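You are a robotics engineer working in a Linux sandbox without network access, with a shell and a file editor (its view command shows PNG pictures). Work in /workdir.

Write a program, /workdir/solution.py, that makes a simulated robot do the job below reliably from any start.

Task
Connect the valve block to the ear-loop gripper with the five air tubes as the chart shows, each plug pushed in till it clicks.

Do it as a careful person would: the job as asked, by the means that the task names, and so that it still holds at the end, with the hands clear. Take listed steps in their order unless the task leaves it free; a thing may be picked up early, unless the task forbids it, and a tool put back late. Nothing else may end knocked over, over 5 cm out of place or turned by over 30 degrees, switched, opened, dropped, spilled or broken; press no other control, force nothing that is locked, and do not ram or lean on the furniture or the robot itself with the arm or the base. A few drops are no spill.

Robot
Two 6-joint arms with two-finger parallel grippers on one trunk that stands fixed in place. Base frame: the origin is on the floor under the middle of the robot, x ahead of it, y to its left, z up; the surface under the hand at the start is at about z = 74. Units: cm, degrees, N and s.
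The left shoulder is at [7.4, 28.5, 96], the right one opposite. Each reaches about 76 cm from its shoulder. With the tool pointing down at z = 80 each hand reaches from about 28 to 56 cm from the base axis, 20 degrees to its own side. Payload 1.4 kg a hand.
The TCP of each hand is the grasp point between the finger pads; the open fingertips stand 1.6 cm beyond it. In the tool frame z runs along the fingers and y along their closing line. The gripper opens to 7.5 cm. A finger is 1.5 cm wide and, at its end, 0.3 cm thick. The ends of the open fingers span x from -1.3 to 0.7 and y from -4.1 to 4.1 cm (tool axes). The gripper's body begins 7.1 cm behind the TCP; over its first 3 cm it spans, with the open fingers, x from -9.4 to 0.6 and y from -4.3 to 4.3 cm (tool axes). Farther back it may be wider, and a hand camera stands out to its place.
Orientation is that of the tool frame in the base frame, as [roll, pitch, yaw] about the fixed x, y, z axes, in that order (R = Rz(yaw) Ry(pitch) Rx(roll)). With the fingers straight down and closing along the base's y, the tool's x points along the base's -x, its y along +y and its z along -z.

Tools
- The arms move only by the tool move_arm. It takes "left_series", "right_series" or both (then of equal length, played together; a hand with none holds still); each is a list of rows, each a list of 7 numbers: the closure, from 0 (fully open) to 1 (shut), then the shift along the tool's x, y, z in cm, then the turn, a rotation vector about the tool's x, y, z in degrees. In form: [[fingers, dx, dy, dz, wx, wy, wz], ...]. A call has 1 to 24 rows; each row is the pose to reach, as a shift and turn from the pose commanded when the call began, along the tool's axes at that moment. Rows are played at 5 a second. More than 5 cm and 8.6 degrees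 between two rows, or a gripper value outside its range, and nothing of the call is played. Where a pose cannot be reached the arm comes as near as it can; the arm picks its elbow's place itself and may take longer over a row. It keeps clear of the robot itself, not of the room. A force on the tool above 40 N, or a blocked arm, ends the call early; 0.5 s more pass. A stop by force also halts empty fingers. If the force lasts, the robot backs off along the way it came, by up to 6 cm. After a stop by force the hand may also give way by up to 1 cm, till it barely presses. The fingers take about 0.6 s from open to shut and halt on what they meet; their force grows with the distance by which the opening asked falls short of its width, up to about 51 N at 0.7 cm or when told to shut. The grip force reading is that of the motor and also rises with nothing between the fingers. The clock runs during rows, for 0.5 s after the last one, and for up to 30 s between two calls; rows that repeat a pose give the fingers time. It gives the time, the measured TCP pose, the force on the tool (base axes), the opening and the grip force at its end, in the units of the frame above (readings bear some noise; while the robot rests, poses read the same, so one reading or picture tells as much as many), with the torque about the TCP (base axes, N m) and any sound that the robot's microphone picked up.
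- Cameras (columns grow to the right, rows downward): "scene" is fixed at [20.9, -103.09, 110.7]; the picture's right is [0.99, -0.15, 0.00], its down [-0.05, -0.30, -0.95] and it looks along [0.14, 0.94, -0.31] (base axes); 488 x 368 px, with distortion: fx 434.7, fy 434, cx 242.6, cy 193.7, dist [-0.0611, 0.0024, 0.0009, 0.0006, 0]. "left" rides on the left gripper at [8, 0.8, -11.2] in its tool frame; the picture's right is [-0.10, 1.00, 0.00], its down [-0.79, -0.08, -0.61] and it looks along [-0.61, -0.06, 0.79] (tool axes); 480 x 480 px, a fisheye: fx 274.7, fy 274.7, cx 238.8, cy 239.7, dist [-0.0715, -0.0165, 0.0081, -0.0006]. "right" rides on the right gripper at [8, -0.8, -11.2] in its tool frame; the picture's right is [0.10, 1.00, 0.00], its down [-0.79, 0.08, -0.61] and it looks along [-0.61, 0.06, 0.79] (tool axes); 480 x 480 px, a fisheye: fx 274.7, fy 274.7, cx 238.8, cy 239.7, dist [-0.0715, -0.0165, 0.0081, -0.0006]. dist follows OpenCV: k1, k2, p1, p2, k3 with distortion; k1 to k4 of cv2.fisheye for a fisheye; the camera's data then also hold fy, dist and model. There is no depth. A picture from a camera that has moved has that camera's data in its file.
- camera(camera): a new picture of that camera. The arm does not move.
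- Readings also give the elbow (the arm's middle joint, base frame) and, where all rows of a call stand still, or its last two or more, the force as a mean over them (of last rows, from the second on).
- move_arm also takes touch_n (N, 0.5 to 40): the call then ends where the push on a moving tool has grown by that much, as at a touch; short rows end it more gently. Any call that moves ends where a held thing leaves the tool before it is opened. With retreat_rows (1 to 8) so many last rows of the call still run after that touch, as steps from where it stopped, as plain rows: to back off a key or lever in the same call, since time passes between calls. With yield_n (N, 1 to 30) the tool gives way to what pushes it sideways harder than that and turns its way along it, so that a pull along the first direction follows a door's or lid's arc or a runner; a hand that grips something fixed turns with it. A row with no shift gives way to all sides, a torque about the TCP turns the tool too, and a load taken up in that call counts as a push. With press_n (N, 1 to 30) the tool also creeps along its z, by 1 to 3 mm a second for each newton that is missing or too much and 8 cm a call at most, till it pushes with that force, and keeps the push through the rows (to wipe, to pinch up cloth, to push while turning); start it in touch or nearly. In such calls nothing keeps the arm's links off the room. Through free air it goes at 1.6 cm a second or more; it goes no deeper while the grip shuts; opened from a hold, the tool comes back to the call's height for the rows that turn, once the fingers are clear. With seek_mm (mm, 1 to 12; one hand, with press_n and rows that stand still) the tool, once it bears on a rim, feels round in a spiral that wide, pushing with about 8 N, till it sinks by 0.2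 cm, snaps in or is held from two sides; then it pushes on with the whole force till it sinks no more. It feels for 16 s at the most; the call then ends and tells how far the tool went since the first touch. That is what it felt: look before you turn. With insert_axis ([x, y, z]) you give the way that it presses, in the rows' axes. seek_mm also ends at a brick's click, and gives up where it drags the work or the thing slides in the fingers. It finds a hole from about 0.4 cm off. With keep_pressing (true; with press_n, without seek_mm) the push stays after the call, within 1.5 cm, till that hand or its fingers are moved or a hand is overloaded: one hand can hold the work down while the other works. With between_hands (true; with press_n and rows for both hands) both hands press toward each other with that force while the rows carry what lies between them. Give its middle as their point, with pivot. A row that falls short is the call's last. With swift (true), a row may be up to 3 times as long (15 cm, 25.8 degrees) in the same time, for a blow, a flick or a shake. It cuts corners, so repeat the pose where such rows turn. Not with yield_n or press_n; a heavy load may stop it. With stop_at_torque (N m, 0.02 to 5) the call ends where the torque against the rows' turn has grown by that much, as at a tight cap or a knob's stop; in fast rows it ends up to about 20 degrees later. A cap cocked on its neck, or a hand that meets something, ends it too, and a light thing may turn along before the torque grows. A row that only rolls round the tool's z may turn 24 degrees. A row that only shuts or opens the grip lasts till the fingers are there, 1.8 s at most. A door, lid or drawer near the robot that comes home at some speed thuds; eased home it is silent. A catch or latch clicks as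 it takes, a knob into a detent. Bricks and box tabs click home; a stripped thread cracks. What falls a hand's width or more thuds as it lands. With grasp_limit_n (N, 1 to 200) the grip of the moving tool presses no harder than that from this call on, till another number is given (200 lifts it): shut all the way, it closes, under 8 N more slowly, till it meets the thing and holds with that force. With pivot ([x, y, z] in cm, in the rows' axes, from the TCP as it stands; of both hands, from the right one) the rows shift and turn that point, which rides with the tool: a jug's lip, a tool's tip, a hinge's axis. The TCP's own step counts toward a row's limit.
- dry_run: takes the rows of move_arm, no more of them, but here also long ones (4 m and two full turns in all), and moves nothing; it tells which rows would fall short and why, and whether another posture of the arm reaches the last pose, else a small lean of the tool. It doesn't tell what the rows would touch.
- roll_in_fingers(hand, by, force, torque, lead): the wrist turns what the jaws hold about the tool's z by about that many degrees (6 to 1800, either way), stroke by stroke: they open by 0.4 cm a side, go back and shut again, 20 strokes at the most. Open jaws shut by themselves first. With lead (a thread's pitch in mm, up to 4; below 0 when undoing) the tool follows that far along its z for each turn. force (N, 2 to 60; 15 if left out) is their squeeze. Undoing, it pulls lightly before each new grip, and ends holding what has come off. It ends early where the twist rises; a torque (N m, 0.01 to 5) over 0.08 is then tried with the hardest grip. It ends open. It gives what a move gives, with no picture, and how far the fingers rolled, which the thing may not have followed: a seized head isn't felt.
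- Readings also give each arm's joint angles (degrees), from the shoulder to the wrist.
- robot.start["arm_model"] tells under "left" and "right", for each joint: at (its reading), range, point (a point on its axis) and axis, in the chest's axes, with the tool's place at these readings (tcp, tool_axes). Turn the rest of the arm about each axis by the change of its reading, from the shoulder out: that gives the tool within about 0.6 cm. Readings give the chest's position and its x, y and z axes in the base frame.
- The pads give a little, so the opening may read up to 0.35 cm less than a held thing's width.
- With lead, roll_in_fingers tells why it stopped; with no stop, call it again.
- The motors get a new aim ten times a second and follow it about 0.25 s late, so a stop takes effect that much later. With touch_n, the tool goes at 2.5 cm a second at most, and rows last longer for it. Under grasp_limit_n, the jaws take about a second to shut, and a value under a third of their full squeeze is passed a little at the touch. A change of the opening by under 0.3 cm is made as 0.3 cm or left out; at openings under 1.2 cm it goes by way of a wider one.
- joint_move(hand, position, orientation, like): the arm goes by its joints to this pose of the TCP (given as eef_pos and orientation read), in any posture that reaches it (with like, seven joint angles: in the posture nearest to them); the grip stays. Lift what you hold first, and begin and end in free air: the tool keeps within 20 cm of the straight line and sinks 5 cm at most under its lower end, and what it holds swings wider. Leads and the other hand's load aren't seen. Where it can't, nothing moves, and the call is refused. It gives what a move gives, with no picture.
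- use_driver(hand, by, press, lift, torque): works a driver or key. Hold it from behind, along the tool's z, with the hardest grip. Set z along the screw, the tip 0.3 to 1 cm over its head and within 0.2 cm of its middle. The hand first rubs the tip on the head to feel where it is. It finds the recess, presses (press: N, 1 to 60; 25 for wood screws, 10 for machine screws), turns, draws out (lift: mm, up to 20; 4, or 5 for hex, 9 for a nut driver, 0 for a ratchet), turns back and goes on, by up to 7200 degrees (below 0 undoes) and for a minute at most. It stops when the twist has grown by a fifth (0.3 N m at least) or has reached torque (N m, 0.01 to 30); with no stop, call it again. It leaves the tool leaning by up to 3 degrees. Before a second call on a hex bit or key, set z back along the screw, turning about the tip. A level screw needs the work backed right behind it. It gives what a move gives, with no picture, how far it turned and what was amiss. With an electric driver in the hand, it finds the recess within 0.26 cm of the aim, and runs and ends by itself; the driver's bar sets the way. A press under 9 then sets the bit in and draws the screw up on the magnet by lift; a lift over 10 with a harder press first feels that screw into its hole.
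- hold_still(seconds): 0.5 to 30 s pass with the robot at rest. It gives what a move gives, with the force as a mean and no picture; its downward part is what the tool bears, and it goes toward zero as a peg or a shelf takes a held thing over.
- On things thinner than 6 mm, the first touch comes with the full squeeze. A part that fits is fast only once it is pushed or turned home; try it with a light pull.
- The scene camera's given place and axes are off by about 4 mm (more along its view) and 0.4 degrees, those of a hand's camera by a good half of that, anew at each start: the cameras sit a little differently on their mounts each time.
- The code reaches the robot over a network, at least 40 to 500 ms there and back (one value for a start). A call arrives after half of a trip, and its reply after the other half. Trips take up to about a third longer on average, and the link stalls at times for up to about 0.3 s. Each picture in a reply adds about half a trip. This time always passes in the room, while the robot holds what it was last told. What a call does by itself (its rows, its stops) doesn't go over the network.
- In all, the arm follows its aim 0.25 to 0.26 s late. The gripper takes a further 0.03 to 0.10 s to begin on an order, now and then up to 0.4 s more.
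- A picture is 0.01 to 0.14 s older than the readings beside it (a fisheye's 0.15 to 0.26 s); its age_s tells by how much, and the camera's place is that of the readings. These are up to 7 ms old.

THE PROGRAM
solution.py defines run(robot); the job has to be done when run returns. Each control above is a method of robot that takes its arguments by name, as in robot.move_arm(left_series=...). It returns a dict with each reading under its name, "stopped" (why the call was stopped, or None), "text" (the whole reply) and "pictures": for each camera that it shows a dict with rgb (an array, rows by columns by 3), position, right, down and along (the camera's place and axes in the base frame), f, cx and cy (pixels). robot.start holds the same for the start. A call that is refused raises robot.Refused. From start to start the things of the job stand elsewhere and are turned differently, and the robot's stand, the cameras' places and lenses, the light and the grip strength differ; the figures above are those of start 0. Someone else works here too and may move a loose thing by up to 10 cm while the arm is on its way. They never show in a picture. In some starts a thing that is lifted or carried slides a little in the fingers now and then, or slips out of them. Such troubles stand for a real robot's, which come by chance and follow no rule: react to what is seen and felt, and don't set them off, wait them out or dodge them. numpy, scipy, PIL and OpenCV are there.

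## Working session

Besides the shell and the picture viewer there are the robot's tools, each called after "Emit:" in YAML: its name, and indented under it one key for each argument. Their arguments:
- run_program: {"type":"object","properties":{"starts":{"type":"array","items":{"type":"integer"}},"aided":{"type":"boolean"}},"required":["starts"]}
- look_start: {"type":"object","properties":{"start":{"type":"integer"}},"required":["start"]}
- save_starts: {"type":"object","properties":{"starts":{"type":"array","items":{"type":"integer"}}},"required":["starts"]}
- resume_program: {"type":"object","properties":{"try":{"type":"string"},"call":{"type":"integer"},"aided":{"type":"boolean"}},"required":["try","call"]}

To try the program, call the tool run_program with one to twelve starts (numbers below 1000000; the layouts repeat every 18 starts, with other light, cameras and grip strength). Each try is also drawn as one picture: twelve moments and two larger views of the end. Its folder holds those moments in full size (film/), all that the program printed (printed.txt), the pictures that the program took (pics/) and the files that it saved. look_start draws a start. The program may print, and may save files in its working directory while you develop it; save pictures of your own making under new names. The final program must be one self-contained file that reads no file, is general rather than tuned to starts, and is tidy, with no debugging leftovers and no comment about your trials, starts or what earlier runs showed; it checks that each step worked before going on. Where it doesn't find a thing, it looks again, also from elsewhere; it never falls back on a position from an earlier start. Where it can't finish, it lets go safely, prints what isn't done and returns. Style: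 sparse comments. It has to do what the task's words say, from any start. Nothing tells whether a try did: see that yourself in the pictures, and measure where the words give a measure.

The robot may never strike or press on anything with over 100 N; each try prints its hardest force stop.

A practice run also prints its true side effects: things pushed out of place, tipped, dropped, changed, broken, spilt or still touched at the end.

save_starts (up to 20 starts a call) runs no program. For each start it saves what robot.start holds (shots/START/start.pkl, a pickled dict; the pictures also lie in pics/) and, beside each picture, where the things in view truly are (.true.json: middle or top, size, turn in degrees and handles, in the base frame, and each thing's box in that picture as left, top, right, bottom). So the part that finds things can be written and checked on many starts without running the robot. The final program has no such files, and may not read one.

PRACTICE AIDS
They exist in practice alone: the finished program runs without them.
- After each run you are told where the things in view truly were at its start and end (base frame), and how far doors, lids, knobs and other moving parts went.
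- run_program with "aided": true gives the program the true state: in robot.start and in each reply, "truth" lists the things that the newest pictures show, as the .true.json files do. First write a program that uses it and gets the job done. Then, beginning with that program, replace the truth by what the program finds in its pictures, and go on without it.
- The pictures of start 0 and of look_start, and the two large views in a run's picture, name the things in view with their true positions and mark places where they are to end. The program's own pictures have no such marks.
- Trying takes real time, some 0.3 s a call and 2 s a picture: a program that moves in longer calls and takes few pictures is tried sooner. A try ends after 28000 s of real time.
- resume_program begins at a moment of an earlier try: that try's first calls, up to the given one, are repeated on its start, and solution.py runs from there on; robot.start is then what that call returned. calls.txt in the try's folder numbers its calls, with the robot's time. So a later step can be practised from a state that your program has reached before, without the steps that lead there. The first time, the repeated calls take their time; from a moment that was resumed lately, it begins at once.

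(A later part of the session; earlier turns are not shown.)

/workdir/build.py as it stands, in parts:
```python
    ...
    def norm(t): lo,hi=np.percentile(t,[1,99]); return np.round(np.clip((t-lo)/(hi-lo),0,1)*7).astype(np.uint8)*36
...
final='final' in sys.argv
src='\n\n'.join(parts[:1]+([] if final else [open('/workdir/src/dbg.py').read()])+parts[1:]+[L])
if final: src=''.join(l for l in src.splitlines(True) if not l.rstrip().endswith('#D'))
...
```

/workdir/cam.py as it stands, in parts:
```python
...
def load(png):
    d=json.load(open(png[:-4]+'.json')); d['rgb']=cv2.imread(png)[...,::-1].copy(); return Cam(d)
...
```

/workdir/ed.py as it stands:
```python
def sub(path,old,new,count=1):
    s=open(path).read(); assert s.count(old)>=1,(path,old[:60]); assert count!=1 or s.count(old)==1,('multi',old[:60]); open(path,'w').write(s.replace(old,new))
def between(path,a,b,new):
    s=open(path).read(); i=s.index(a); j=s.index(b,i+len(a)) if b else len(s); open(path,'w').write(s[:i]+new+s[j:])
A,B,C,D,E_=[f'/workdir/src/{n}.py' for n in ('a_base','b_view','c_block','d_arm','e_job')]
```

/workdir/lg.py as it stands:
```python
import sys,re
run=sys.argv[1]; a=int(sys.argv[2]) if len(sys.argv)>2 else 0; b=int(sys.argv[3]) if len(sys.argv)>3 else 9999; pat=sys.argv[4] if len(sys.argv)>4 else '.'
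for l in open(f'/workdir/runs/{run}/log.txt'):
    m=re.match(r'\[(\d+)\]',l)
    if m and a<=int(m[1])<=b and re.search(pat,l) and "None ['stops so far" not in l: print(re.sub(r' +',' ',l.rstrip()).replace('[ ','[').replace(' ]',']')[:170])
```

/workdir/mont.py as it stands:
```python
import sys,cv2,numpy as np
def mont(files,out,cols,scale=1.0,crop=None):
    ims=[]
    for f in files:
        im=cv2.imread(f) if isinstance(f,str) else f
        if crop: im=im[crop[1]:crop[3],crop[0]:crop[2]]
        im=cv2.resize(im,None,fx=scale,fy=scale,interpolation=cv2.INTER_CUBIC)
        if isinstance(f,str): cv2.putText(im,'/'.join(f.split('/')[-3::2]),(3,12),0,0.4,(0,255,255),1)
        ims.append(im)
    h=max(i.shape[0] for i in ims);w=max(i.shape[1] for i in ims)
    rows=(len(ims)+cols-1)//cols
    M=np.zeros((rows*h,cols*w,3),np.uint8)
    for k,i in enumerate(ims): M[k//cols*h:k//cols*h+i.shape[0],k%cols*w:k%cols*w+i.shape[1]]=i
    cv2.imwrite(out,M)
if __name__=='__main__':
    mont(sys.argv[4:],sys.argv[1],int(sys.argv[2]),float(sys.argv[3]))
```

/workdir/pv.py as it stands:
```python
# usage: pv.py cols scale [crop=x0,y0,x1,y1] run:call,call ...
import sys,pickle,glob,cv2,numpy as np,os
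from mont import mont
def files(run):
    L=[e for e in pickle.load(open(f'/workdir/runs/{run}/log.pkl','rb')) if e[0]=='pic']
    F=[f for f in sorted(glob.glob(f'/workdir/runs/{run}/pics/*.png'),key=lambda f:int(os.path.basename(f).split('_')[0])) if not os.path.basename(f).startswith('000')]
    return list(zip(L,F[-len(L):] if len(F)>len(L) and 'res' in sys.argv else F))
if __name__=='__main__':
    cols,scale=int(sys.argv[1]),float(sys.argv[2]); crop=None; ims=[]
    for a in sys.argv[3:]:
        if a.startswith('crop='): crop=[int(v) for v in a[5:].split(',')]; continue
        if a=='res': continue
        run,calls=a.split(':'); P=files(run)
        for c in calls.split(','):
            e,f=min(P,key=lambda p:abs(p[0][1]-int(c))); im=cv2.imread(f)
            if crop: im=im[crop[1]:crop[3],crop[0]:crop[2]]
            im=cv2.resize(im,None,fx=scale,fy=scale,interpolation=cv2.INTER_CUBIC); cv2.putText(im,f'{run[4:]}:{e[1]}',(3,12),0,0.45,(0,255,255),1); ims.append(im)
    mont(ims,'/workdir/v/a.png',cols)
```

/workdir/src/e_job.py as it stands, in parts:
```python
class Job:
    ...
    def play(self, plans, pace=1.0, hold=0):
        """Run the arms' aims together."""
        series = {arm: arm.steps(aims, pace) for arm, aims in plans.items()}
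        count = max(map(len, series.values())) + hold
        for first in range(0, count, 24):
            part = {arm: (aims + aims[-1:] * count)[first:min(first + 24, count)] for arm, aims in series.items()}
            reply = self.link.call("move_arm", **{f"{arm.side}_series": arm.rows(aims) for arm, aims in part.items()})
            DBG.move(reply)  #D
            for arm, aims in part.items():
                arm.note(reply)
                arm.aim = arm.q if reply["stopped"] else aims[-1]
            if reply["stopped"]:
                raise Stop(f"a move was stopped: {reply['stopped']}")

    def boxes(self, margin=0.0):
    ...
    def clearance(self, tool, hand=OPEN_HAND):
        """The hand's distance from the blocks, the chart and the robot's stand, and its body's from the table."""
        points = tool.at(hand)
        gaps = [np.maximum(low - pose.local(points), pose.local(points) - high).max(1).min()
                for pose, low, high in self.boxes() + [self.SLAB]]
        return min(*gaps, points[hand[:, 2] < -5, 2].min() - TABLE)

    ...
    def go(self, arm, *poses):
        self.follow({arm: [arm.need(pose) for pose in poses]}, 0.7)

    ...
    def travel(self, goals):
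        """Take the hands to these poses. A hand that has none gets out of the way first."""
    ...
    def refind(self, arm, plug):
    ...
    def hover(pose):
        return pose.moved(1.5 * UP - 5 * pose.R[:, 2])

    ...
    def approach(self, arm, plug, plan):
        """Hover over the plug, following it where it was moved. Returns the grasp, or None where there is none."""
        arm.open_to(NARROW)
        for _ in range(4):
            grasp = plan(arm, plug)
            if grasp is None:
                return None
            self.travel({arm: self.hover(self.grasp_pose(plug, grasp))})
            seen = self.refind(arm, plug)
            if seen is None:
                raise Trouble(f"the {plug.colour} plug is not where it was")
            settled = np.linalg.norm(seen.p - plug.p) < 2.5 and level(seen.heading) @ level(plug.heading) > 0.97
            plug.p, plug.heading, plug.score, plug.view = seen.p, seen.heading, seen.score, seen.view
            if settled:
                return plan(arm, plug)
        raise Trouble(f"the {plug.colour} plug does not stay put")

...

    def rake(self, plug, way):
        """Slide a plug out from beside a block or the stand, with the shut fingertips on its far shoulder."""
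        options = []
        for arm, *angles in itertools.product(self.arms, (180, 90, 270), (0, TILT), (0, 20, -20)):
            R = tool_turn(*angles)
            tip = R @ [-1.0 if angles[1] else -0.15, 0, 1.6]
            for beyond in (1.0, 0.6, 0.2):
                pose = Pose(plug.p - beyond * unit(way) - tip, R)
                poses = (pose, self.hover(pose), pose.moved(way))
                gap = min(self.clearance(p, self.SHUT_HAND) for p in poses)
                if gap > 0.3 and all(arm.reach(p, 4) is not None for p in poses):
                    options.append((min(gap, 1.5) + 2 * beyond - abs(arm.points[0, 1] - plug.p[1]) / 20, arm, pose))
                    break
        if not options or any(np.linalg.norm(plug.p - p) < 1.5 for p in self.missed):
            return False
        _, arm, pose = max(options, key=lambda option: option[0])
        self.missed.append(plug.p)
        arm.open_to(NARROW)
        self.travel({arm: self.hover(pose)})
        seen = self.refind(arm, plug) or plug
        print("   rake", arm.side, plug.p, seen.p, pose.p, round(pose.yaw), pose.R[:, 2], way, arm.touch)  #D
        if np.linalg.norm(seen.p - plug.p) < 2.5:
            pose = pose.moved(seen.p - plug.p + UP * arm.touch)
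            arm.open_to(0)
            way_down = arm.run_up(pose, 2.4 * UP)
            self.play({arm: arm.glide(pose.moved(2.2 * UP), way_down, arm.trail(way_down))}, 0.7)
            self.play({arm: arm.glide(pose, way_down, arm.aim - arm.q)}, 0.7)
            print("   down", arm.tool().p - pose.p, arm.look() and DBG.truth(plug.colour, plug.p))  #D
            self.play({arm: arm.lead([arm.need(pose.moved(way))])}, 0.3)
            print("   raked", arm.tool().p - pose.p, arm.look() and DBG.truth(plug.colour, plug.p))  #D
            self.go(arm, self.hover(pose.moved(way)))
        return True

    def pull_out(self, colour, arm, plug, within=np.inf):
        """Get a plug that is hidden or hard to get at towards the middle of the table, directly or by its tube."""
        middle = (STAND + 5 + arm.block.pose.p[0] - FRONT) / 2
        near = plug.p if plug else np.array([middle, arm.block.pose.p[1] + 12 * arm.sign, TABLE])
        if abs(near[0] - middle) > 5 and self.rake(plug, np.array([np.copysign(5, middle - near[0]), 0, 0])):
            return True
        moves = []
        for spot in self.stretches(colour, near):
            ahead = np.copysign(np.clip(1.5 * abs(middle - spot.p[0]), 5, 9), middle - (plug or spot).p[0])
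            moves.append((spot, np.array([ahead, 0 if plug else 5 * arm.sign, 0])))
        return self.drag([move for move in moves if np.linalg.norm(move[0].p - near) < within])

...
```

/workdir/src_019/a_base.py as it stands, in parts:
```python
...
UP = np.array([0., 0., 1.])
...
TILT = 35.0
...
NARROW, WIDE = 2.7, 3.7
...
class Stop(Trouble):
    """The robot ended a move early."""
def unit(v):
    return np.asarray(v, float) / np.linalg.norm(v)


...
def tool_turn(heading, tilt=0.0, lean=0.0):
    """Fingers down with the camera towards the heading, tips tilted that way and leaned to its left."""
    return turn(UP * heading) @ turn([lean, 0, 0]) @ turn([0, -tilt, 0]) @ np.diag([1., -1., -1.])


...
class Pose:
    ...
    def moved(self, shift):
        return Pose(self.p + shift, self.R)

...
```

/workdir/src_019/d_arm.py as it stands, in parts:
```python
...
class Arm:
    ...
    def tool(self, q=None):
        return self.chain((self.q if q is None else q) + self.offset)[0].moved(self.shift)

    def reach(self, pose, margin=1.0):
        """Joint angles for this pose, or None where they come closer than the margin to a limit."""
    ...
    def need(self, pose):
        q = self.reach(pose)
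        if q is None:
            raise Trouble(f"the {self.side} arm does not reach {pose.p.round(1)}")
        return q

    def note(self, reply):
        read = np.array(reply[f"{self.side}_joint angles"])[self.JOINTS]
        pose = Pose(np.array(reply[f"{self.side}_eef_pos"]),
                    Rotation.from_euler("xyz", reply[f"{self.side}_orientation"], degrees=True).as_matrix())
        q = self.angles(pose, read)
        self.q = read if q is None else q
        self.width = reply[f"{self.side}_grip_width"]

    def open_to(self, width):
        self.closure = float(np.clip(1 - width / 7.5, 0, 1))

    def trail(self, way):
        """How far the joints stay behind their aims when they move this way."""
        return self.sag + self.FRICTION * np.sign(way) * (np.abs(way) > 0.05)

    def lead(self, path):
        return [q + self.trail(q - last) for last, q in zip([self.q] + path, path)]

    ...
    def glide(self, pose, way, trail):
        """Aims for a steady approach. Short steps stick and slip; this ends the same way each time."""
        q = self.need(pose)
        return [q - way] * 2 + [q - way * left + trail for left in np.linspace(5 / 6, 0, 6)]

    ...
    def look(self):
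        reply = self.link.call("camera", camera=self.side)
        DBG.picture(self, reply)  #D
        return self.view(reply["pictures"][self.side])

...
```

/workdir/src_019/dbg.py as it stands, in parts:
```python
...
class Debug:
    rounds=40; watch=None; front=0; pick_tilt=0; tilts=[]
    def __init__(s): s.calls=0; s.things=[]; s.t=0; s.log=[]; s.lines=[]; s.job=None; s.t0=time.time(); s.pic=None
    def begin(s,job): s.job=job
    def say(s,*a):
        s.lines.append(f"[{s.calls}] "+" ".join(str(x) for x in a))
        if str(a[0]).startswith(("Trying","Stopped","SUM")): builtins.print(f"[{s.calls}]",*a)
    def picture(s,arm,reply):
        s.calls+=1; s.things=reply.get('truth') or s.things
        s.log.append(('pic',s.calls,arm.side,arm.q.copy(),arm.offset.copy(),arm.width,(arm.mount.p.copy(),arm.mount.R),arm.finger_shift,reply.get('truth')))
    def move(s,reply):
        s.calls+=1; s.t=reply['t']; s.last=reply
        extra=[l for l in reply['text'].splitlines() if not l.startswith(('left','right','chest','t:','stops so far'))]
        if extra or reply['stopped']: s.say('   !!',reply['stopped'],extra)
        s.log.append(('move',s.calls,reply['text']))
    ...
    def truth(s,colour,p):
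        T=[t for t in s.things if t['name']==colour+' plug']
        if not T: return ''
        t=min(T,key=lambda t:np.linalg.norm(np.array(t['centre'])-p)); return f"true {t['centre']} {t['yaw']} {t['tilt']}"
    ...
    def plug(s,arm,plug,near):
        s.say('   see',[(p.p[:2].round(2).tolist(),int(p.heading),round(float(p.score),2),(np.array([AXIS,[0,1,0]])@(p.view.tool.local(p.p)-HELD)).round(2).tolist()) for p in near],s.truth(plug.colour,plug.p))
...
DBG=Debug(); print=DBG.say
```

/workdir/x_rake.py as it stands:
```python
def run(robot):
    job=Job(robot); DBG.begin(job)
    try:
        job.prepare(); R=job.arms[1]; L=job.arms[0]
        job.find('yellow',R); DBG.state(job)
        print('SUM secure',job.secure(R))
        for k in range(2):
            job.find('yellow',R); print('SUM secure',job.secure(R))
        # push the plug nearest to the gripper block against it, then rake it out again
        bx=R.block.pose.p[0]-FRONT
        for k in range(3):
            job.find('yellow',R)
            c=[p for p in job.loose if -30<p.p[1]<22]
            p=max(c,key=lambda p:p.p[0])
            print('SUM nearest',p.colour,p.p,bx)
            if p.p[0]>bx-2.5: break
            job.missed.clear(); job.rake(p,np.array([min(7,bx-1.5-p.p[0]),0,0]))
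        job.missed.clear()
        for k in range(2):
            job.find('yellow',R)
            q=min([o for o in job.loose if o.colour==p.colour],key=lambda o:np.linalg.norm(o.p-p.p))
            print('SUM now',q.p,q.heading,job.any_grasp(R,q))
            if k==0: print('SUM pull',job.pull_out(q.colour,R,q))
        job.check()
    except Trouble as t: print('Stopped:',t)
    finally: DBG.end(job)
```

View /workdir/v/a.png

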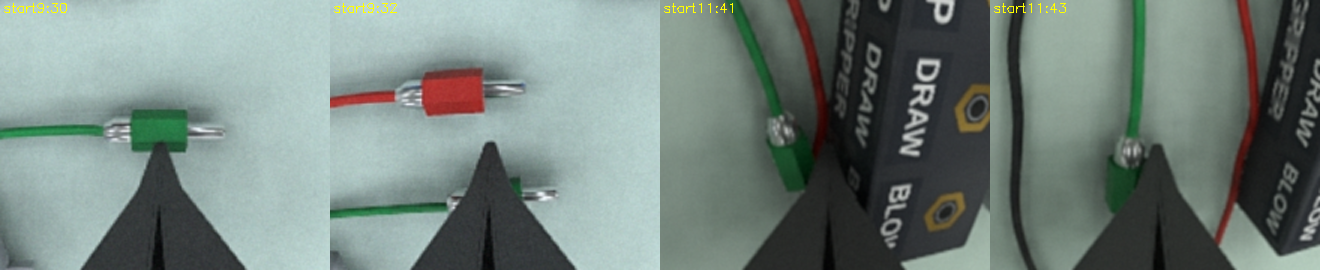

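```bash
cd /workdir && cat > e2.py <<'EOF'
from ed import *
between(E_,'''    def rake(self''','''    def pull_out(self''','''    def rake(self, plug, way):
        """Slide a plug out from beside a block or the stand, with the shut fingertips behind it."""
        options = []
        turns = [(180, TILT, 0), *itertools.product((90, 270), (0, TILT), (20, -20))]
        for arm, (heading, tilt, lean), behind in itertools.product(self.arms, turns, (1.0, 0.6, 0.2)):
            R = tool_turn(heading, tilt, lean)
            pose = Pose(plug.p - behind * unit(way) - R @ [-1.0 if tilt else -0.15, 0, 1.6], R)
            poses = (pose, self.hover(pose), pose.moved(way))
            gap = min(self.clearance(p, self.SHUT_HAND) for p in poses)
            if gap > 0.3 and all(arm.reach(p, 4) is not None for p in poses):
                options.append((min(gap, 1.5) + 2 * behind - abs(arm.points[0, 1] - plug.p[1]) / 20, arm, pose))
        if not options or any(np.linalg.norm(plug.p - p) < 1.5 for p in self.missed):
            return False
        _, arm, pose = max(options, key=lambda option: option[0])
        self.missed.append(plug.p)
        arm.open_to(0.9)
        self.travel({arm: self.hover(pose)})
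        seen = self.refind(arm, plug) or plug
        print("   rake", arm.side, plug.p, seen.p, pose.p, round(pose.yaw), pose.R[:, 2], way, arm.touch)  #D
        if np.linalg.norm(seen.p - plug.p) < 2.5:
            pose, back = pose.moved(seen.p - plug.p + UP * arm.touch), -2.4 * pose.R[:, 2]
            run_up = arm.run_up(pose, back)
            arm.open_to(0)
            self.play({arm: arm.glide(pose.moved(back), run_up, arm.trail(run_up))}, 0.7)
            self.play({arm: arm.glide(pose, run_up, arm.aim - arm.q)}, 0.7)
            print("   down", arm.tool().p - pose.p, arm.look() and DBG.truth(plug.colour, plug.p))  #D
            self.play({arm: arm.lead([arm.need(pose.moved(way))])}, 0.3)
            print("   raked", arm.tool().p - pose.p, arm.look() and DBG.truth(plug.colour, plug.p))  #D
            self.go(arm, self.hover(pose.moved(way)))
        return True

''')
sub(E_,'arm.open_to(0.9)','arm.open_to(NARROW)')
sub(E_,'''            for arm, aims in part.items():
                arm.note(reply)
                arm.aim = arm.q if reply["stopped"] else aims[-1]
            if reply["stopped"]:
                raise Stop(f"a move was stopped: {reply['stopped']}")
''','''            stopped = reply["stopped"] or "would meet" in reply["text"] and "the robot is in its own way"
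            for arm, aims in part.items():
                arm.note(reply)
                arm.aim = arm.q if stopped else aims[-1]
            if stopped:
                raise Stop(f"a move was stopped: {stopped}")
''')
sub('/workdir/src/dbg.py',"if not l.startswith(('left','right','chest','t:','stops so far'))]","if 'out of reach' in l or not l.startswith(('left','right','chest','t:','stops so far'))]")
EOF
python3 e2.py && python3 build.py x_rake.py
```

```text
84934 6434
```

Emit:
run_program:
  starts: [12,9,30]
  aided: true

```text
start 12: the program ran to its end; ended at 82 s after 79 calls; force stops 0; side effects: none; picture: runs/021_start12/film.png
truly, at the start (base frame, cm): blue air tube middle [23.3, -4.8, 74.3]; blue plug middle [23.7, 24.0, 74.7], turned -1.0 degrees; blue plug middle [23.0, -33.5, 74.7], turned -1.0 degrees; red air tube middle [28.9, 5.4, 74.3]; red plug middle [27.5, 34.1, 74.7], turned 3.0 degrees; red plug middle [30.6, -23.4, 74.7], turned 3.0 degrees; yellow air tube middle [18.1, 1.9, 74.3]; yellow plug middle [19.5, 30.7, 74.7], turned -3.0 degrees; yellow plug middle [16.8, -26.8, 74.7], turned -3.0 degrees; green air tube middle [34.1, 1.5, 74.3]; green plug middle [31.7, 30.2, 74.7], turned 5.0 degrees; green plug middle [36.5, -27.2, 74.7], turned 5.0 degrees; black air tube middle [31.5, -12.2, 74.4]; black plug middle [22.5, 14.7, 74.7], turned 26.0 degrees; black plug middle [36.4, -40.5, 74.7], turned 9.0 degrees; tube chart middle [68.2, 0.1, 87.3], turned -100.0 degrees
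truly, at the end (base frame, cm): blue air tube middle [23.3, -4.8, 74.3]; blue plug middle [23.7, 24.0, 74.7], turned -1.0 degrees; blue plug middle [23.0, -33.5, 74.7], turned -1.0 degrees; red air tube middle [28.9, 5.4, 74.3]; red plug middle [27.5, 34.1, 74.7], turned 3.0 degrees; red plug middle [30.6, -23.4, 74.7], turned 3.0 degrees; yellow air tube middle [18.7, 1.9, 74.3]; yellow plug middle [19.5, 30.7, 74.8], turned -3.0 degrees; yellow plug middle [21.4, -26.5, 74.8], turned 15.0 degrees; green air tube middle [34.0, 1.6, 74.3]; green plug middle [31.7, 30.2, 74.8], turned 5.0 degrees; green plug middle [34.8, -27.2, 74.7], turned -3.0 degrees; black air tube middle [31.5, -12.2, 74.4]; black plug middle [22.5, 14.7, 74.7], turned 26.0 degrees; black plug middle [36.4, -40.5, 74.7], turned 9.0 degrees; tube chart middle [68.2, 0.1, 87.3], turned -100.0 degrees
[25] SUM secure True
[28] SUM secure False
[30] SUM secure False
[32] SUM nearest green [ 36.64 -26.99  74.7 ] 41.477211516324274
[43] SUM nearest green [ 38.62 -26.73  74.7 ] 41.477211516324274
[54] SUM nearest green [ 38.79 -26.6   74.7 ] 41.477211516324274
[65] SUM now [ 39.42 -26.5   74.7 ] 284.0 None
[73] SUM pull True
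[76] SUM now [ 35.03 -26.95  74.7 ] 268.0 Grasp(swing=0, tilt=18, lean=0)
[79] SUM seated 0 t=81.9 real=103

start 9: the program ran to its end; ended at 53 s after 50 calls; force stops 0; side effects: none; picture: runs/021_start9/film.png
truly, at the start (base frame, cm): blue air tube middle [25.6, -4.1, 74.3]; blue plug middle [28.5, 24.6, 74.7], turned -6.0 degrees; blue plug middle [22.7, -32.7, 74.7], turned -6.0 degrees; red air tube middle [32.4, -10.0, 74.3]; red plug middle [32.8, 18.8, 74.7], turned -1.0 degrees; red plug middle [32.1, -38.7, 74.7], turned -1.0 degrees; yellow air tube middle [19.3, -12.5, 74.3]; yellow plug middle [18.1, 16.3, 74.7], turned 2.0 degrees; yellow plug middle [20.4, -41.3, 74.7], turned 2.0 degrees; green air tube middle [37.6, -8.7, 74.3]; green plug middle [39.1, 20.0, 74.7], turned -3.0 degrees; green plug middle [36.1, -37.5, 74.7], turned -3.0 degrees; black air tube middle [33.6, -22.0, 74.3]; black plug middle [33.9, 6.8, 74.7], turned 0.0 degrees; black plug middle [33.4, -50.8, 74.7], turned 0.0 degrees; tube chart middle [65.5, -11.6, 87.3], turned -92.0 degrees
truly, at the end (base frame, cm): blue air tube middle [25.6, -4.1, 74.3]; blue plug middle [28.5, 24.6, 74.7], turned -6.0 degrees; blue plug middle [22.7, -32.7, 74.7], turned -6.0 degrees; red air tube middle [32.4, -10.0, 74.3]; red plug middle [32.8, 18.8, 74.7], turned -1.0 degrees; red plug middle [32.1, -38.7, 74.7], turned -1.0 degrees; yellow air tube middle [19.3, -12.5, 74.3]; yellow plug middle [18.1, 16.3, 74.7], turned 2.0 degrees; yellow plug middle [20.4, -41.3, 74.7], turned 2.0 degrees; green air tube middle [37.3, -8.7, 74.3]; green plug middle [35.8, 19.9, 74.7], turned 10.0 degrees; green plug middle [36.1, -37.5, 74.7], turned -3.0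 degrees; black air tube middle [33.6, -22.0, 74.3]; black plug middle [33.9, 6.8, 74.7], turned 0.0 degrees; black plug middle [33.4, -50.8, 74.7], turned 0.0 degrees; tube chart middle [65.5, -11.6, 87.3], turned -92.0 degrees
[17] SUM secure False
[19] SUM secure False
[21] SUM secure False
[23] SUM nearest green [38.98 19.5  74.7 ] 41.58995525674658
[34] SUM nearest green [40.43 19.32 74.7 ] 41.58995525674658
[36] SUM now [40.25 19.35 74.7 ] 78.0 None
[44] SUM pull True
[47] SUM now [35.86 19.39 74.7 ] 98.0 Grasp(swing=180, tilt=-18, lean=12)
[50] SUM seated 0 t=52.8 real=67

start 30: the program ran to its end; ended at 84 s after 60 calls; force stops 1, the hardest at 43 N; side effects: none; picture: runs/021_start30/film.png
truly, at the start (base frame, cm): blue air tube middle [23.3, -4.8, 74.3]; blue plug middle [23.7, 24.0, 74.7], turned 0.0 degrees; blue plug middle [23.0, -33.5, 74.7], turned -1.0 degrees; red air tube middle [28.9, 5.4, 74.3]; red plug middle [27.5, 34.1, 74.7], turned 3.0 degrees; red plug middle [30.6, -23.4, 74.7], turned 3.0 degrees; yellow air tube middle [18.1, 1.9, 74.3]; yellow plug middle [19.5, 30.7, 74.7], turned -3.0 degrees; yellow plug middle [16.8, -26.8, 74.7], turned -3.0 degrees; green air tube middle [34.1, 1.5, 74.3]; green plug middle [31.7, 30.2, 74.7], turned 5.0 degrees; green plug middle [36.5, -27.2, 74.7], turned 5.0 degrees; black air tube middle [31.5, -12.2, 74.4]; black plug middle [22.5, 14.7, 74.7], turned 26.0 degrees; black plug middle [36.4, -40.6, 74.7], turned 9.0 degrees; tube chart middle [68.2, 0.1, 87.3], turned -100.0 degrees
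truly, at the end (base frame, cm): blue air tube middle [23.3, -4.8, 74.3]; blue plug middle [23.7, 24.0, 74.7], turned 0.0 degrees; blue plug middle [23.0, -33.5, 74.7], turned -1.0 degrees; red air tube middle [29.1, 5.4, 74.3]; red plug middle [27.5, 34.1, 74.7], turned 3.0 degrees; red plug middle [32.5, -23.2, 74.7], turned 12.0 degrees; yellow air tube middle [18.7, 1.9, 74.3]; yellow plug middle [19.5, 30.7, 74.7], turned -3.0 degrees; yellow plug middle [21.1, -26.6, 74.7], turned 14.0 degrees; green air tube middle [34.6, 1.5, 74.3]; green plug middle [31.7, 30.2, 74.7], turned 5.0 degrees; green plug middle [40.1, -26.6, 74.7], turned 18.0 degrees; black air tube middle [31.5, -12.2, 74.4]; black plug middle [22.5, 14.7, 74.7], turned 26.0 degrees; black plug middle [36.4, -40.6, 74.7], turned 9.0 degrees; tube chart middle [68.2, 0.1, 87.3], turned -100.0 degrees
[25] SUM secure True
[28] SUM secure False
[30] SUM secure False
[32] SUM nearest green [ 36.78 -26.9   74.7 ] 41.44693558807325
[43] SUM nearest green [ 37.43 -26.77  74.7 ] 41.44693558807325
[54] SUM nearest red [ 30.77 -23.1   74.7 ] 41.44693558807325
[60] Stopped: a move was stopped: stopped in row 5 (right hand): the force on the tool passed its limit at 43 N (the readings are from after the stop); the commanded pose is now the measured one
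[60] SUM seated 0 t=83.9 real=85
```

```bash
cd /workdir && for s in 12 9 30; do echo == $s; python3 lg.py 021_start$s 15 2000 'rake|down|!!|see|miss' | cut -c1-250; done; python3 lg.py 021_start30 50 55 survey; python3 - <<'EOF'
import pickle
L=pickle.load(open('runs/021_start30/log.pkl','rb'))
for e in L:
    if e[0]=='move' and e[1]>=55: print(e[1],[l for l in e[2].splitlines() if not l.startswith(('left','chest'))])
EOF
python3 pv.py 4 0.66 021_start30:53,54,56,59
```

```text
== 12
[19] see [] true [16.8, -26.8, 74.7] -3.0 90
[19] rake right [17.1 -26.71 74.7] [17.1 -26.71 74.7] [16.2 -26.71 76.58] 180 [-0.57 0. -0.82] [5. 0. 0.] -0.5
[22] down [-0.64 0.14 0.81] true [16.3, -26.8, 74.8] 179.0 90
[24] raked [4.45 -0.02 0.76] true [21.0, -26.6, 74.7] 13.0 90
[34] see [([37.11, -26.86], 276, 1.0, [3.94, 0.96])] true [36.5, -27.2, 74.7] 5.0 90
[34] rake right [36.64 -26.99 74.7] [37.11 -26.86 74.7] [35.09 -26.84 76.2] 90 [0.34 -0. -0.94] [3.34 0. 0.] -0.5
[37] down [0.01 0.07 -0.04] true [37.1, -27.1, 74.7] 7.0 90
[39] raked [1.1 0.03 -0.21] true [37.9, -27.0, 74.7] 10.0 90
[45] see [([38.99, -26.74], 282, 1.0, [3.96, 0.8])] true [38.4, -27.0, 74.8] 11.0 90
[45] rake right [38.62 -26.73 74.7] [38.99 -26.74 74.7] [37.07 -26.58 76.2] 90 [0.34 -0. -0.94] [1.36 0. 0.] -0.5
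[48] down [-0.46 0.01 -0.12] true [38.7, -26.9, 74.7] 11.0 90
[50] raked [-0.35 -0.04 -0.22] true [38.7, -26.9, 74.7] 11.0 90
[56] see [([39.03, -26.47], 282, 1.0, [3.86, 0.72])] true [38.7, -26.9, 74.7] 11.0 90
[56] rake right [38.79 -26.6 74.7] [39.03 -26.47 74.7] [37.25 -26.45 76.2] 90 [0.34 -0. -0.94] [1.18 0. 0.] -0.5
[59] down [-0.22 0.07 0.35] true [38.8, -26.8, 74.8] 17.0 93
[61] raked [0.18 0.08 -0.16] true [39.1, -26.8, 74.7] 12.0 90
[67] see [([39.66, -26.28], 284, 1.0, [3.64, -1.01])] true [39.2, -26.8, 74.7] 14.0 90
[67] rake right [39.42 -26.5 74.7] [39.66 -26.28 74.7] [39.88 -26.35 76.2] 90 [0.34 -0. -0.94] [-5. 0. 0.] -0.5
[70] down [0. -0.02 0.08] true [39.2, -26.8, 74.7] 13.0 90
[72] raked [-4.4 -0.1 0.21] true [34.9, -27.1, 74.7] -4.0 90
== 9
[25] see [([39.19, 18.85], 84, 1.0, [3.35, 0.69])] true [39.1, 20.0, 74.7] -3.0 90
[25] rake left [38.98 19.5 74.7] [39.19 18.85 74.7] [37.43 19.65 76.2] 90 [0.34 -0. -0.94] [1.11 0. 0.] -0.5
[28] down [-0.03 -0.04 -0.11] true [39.1, 20.0, 74.7] -3.0 90
[30] raked [1.26 -0. -0.12] true [40.5, 19.9, 74.7] -10.0 90
[38] see [([40.55, 18.79], 76, 1.0, [2.77, -0.88])] true [40.5, 19.9, 74.7] -10.0 90
[38] rake left [40.25 19.35 74.7] [40.55 18.79 74.7] [40.7 19.5 76.2] 90 [0.34 -0. -0.94] [-5. 0. 0.] -0.5
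[41] down [0.09 0.07 0.07] true [40.5, 19.9, 74.7] -10.0 90
[43] raked [-4.73 0.01 0.4] true [35.8, 19.9, 74.7] 10.0 90
== 30
[19] see [] true [16.8, -26.8, 74.7] -3.0 90
[19] rake right [17.04 -26.68 74.7] [17.04 -26.68 74.7] [16.14 -26.68 76.58] 180 [-0.57 0. -0.82] [5. 0. 0.] -0.5
[22] down [-0.8 0.11 0.9] true [16.2, -26.8, 74.8] 178.0 90
[24] raked [4.13 -0.09 0.84] true [20.5, -26.7, 74.7] 11.0 90
[34] see [([36.9, -26.71], 276, 1.0, [3.98, 0.73])] true [36.5, -27.2, 74.7] 5.0 90
[34] rake right [36.78 -26.9 74.7] [36.9 -26.71 74.7] [35.23 -26.75 76.2] 90 [0.34 -0. -0.94] [3.17 0. 0.] -0.5
[37] down [-0.02 -0.01 -0.1] true [36.7, -27.2, 74.7] 5.0 90
[39] raked [0.24 0.01 -0.18] true [36.7, -27.2, 74.7] 5.0 90
[45] see [([37.62, -26.73], 278, 1.0, [3.84, 0.62])] true [37.2, -27.2, 74.8] 7.0 90
[45] rake right [37.43 -26.77 74.7] [37.62 -26.73 74.7] [35.88 -26.62 76.2] 90 [0.34 -0. -0.94] [2.52 0. 0.] -0.5
[48] down [-0.13 0.06 0.13] true [37.6, -27.1, 74.7] 8.0 90
[50] raked [2.64 0.05 -0.1] true [40.1, -26.6, 74.7] 18.0 90
[56] see [([30.89, -22.89], 276, 1.0, [4.0, 0.61])] true [30.6, -23.4, 74.7] 3.0 90
[56] rake right [30.77 -23.1 74.7] [30.89 -22.89 74.7] [29.22 -22.95 76.2] 90 [0.34 -0. -0.94] [7 0 0] -0.5
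[59] down [-0.04 0.1 -0.] true [30.7, -23.4, 74.7] 3.0 90
[60] !! stopped in row 5 (right hand): the force on the tool passed its limit at 43 N (the readings are from after the stop); the commanded pose is now the measured one [
[54] survey bla(23 14 118) bla(37 -40 278) blu(24 24 88) blu(23 -33 270) gre(32 30 92) red(28 34 92) red(31 -23 274) yel(20 30 86) yel(21 -26 284)
55 ['t: 75.7', 'right_eef_pos: [26.9, -22.76, 82.83]', 'right_orientation: [158.1, 0.5, 91.8]', 'right_contact_force: [3.3, -1.8, -1.1]', 'right_moment: [0.06, 0.07, 0.02]', 'right_grip_width: 2.7', 'right_grasp_force: 0.1', 'right_joint angles: [10.6, -21.3, 0.0, 162.8, 16.9, 93.7, 98.0]', 'right_elbow: [-1.51, -31.4, 120.6]', "right joints allow a turn about the tool's z of: [10.0, -210.0]"]
57 ['t: 79.0', 'right_eef_pos: [28.22, -22.49, 78.2]', 'right_orientation: [158.1, 0.3, 92.1]', 'right_contact_force: [-2.0, -0.5, 1.5]', 'right_moment: [0.06, 0.02, 0.0]', 'right_grip_width: 0.0', 'right_grasp_force: 44.1', 'right_joint angles: [10.4, -1.9, 0.0, 165.7, -5.4, 93.4, 97.5]', 'right_elbow: [7.11, -29.79, 122.41]', "right joints allow a turn about the tool's z of: [10.0, -40.0]"]
58 ['t: 81.6', 'right_eef_pos: [28.84, -22.46, 76.05]', 'right_orientation: [158.2, 0.4, 91.9]', 'right_contact_force: [-0.2, -0.9, 1.2]', 'right_moment: [0.05, 0.11, -0.02]', 'right_grip_width: 0.0', 'right_grasp_force: 43.8', 'right_joint angles: [10.3, 8.3, 0.0, 165.6, -15.5, 93.5, 97.6]', 'right_elbow: [11.71, -29.0, 122.08]', "right joints allow a turn about the tool's z of: [10.0, -40.0]"]
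60 ['t: 83.9', 'right_eef_pos: [29.16, -22.5, 76.06]', 'right_orientation: [165.5, -1.0, 93.1]', 'right_contact_force: [0.7, -0.7, 2.2]', 'right_moment: [-0.01, 0.1, 0.0]', 'right_grip_width: 0.0', 'right_grasp_force: 0.0', 'right_joint angles: [7.7, 10.1, 0.0, 158.0, -2.7, 90.2, 94.7]', 'right_elbow: [12.6, -29.1, 122.01]', "right joints allow a turn about the tool's z of: [20.0, -60.0]", 'stops so far: 1, the hardest at 43 N', 'stopped in row 5 (right hand): the force on the tool passed its limit at 43 N (the readings are from after the stop); the commanded pose is now the measured one']
```

```bash
cd /workdir && cat > e3.py <<'EOF'
from ed import *
sub(E_,'''            if gap > 0.3 and all(arm.reach(p, 4) is not None for p in poses):''','''            if R[:, 2] @ way < 0 and gap > 0.3 and all(arm.reach(p, 4) is not None for p in poses):''')
sub(E_,'''with the shut fingertips behind it."""''','''with the shut fingertips trailing behind it."""''')
sub('/workdir/src/dbg.py','rounds=40','rounds=45')
EOF
python3 e3.py && python3 build.py && python3 -c "import solution"
```

```text
83818 6434
```

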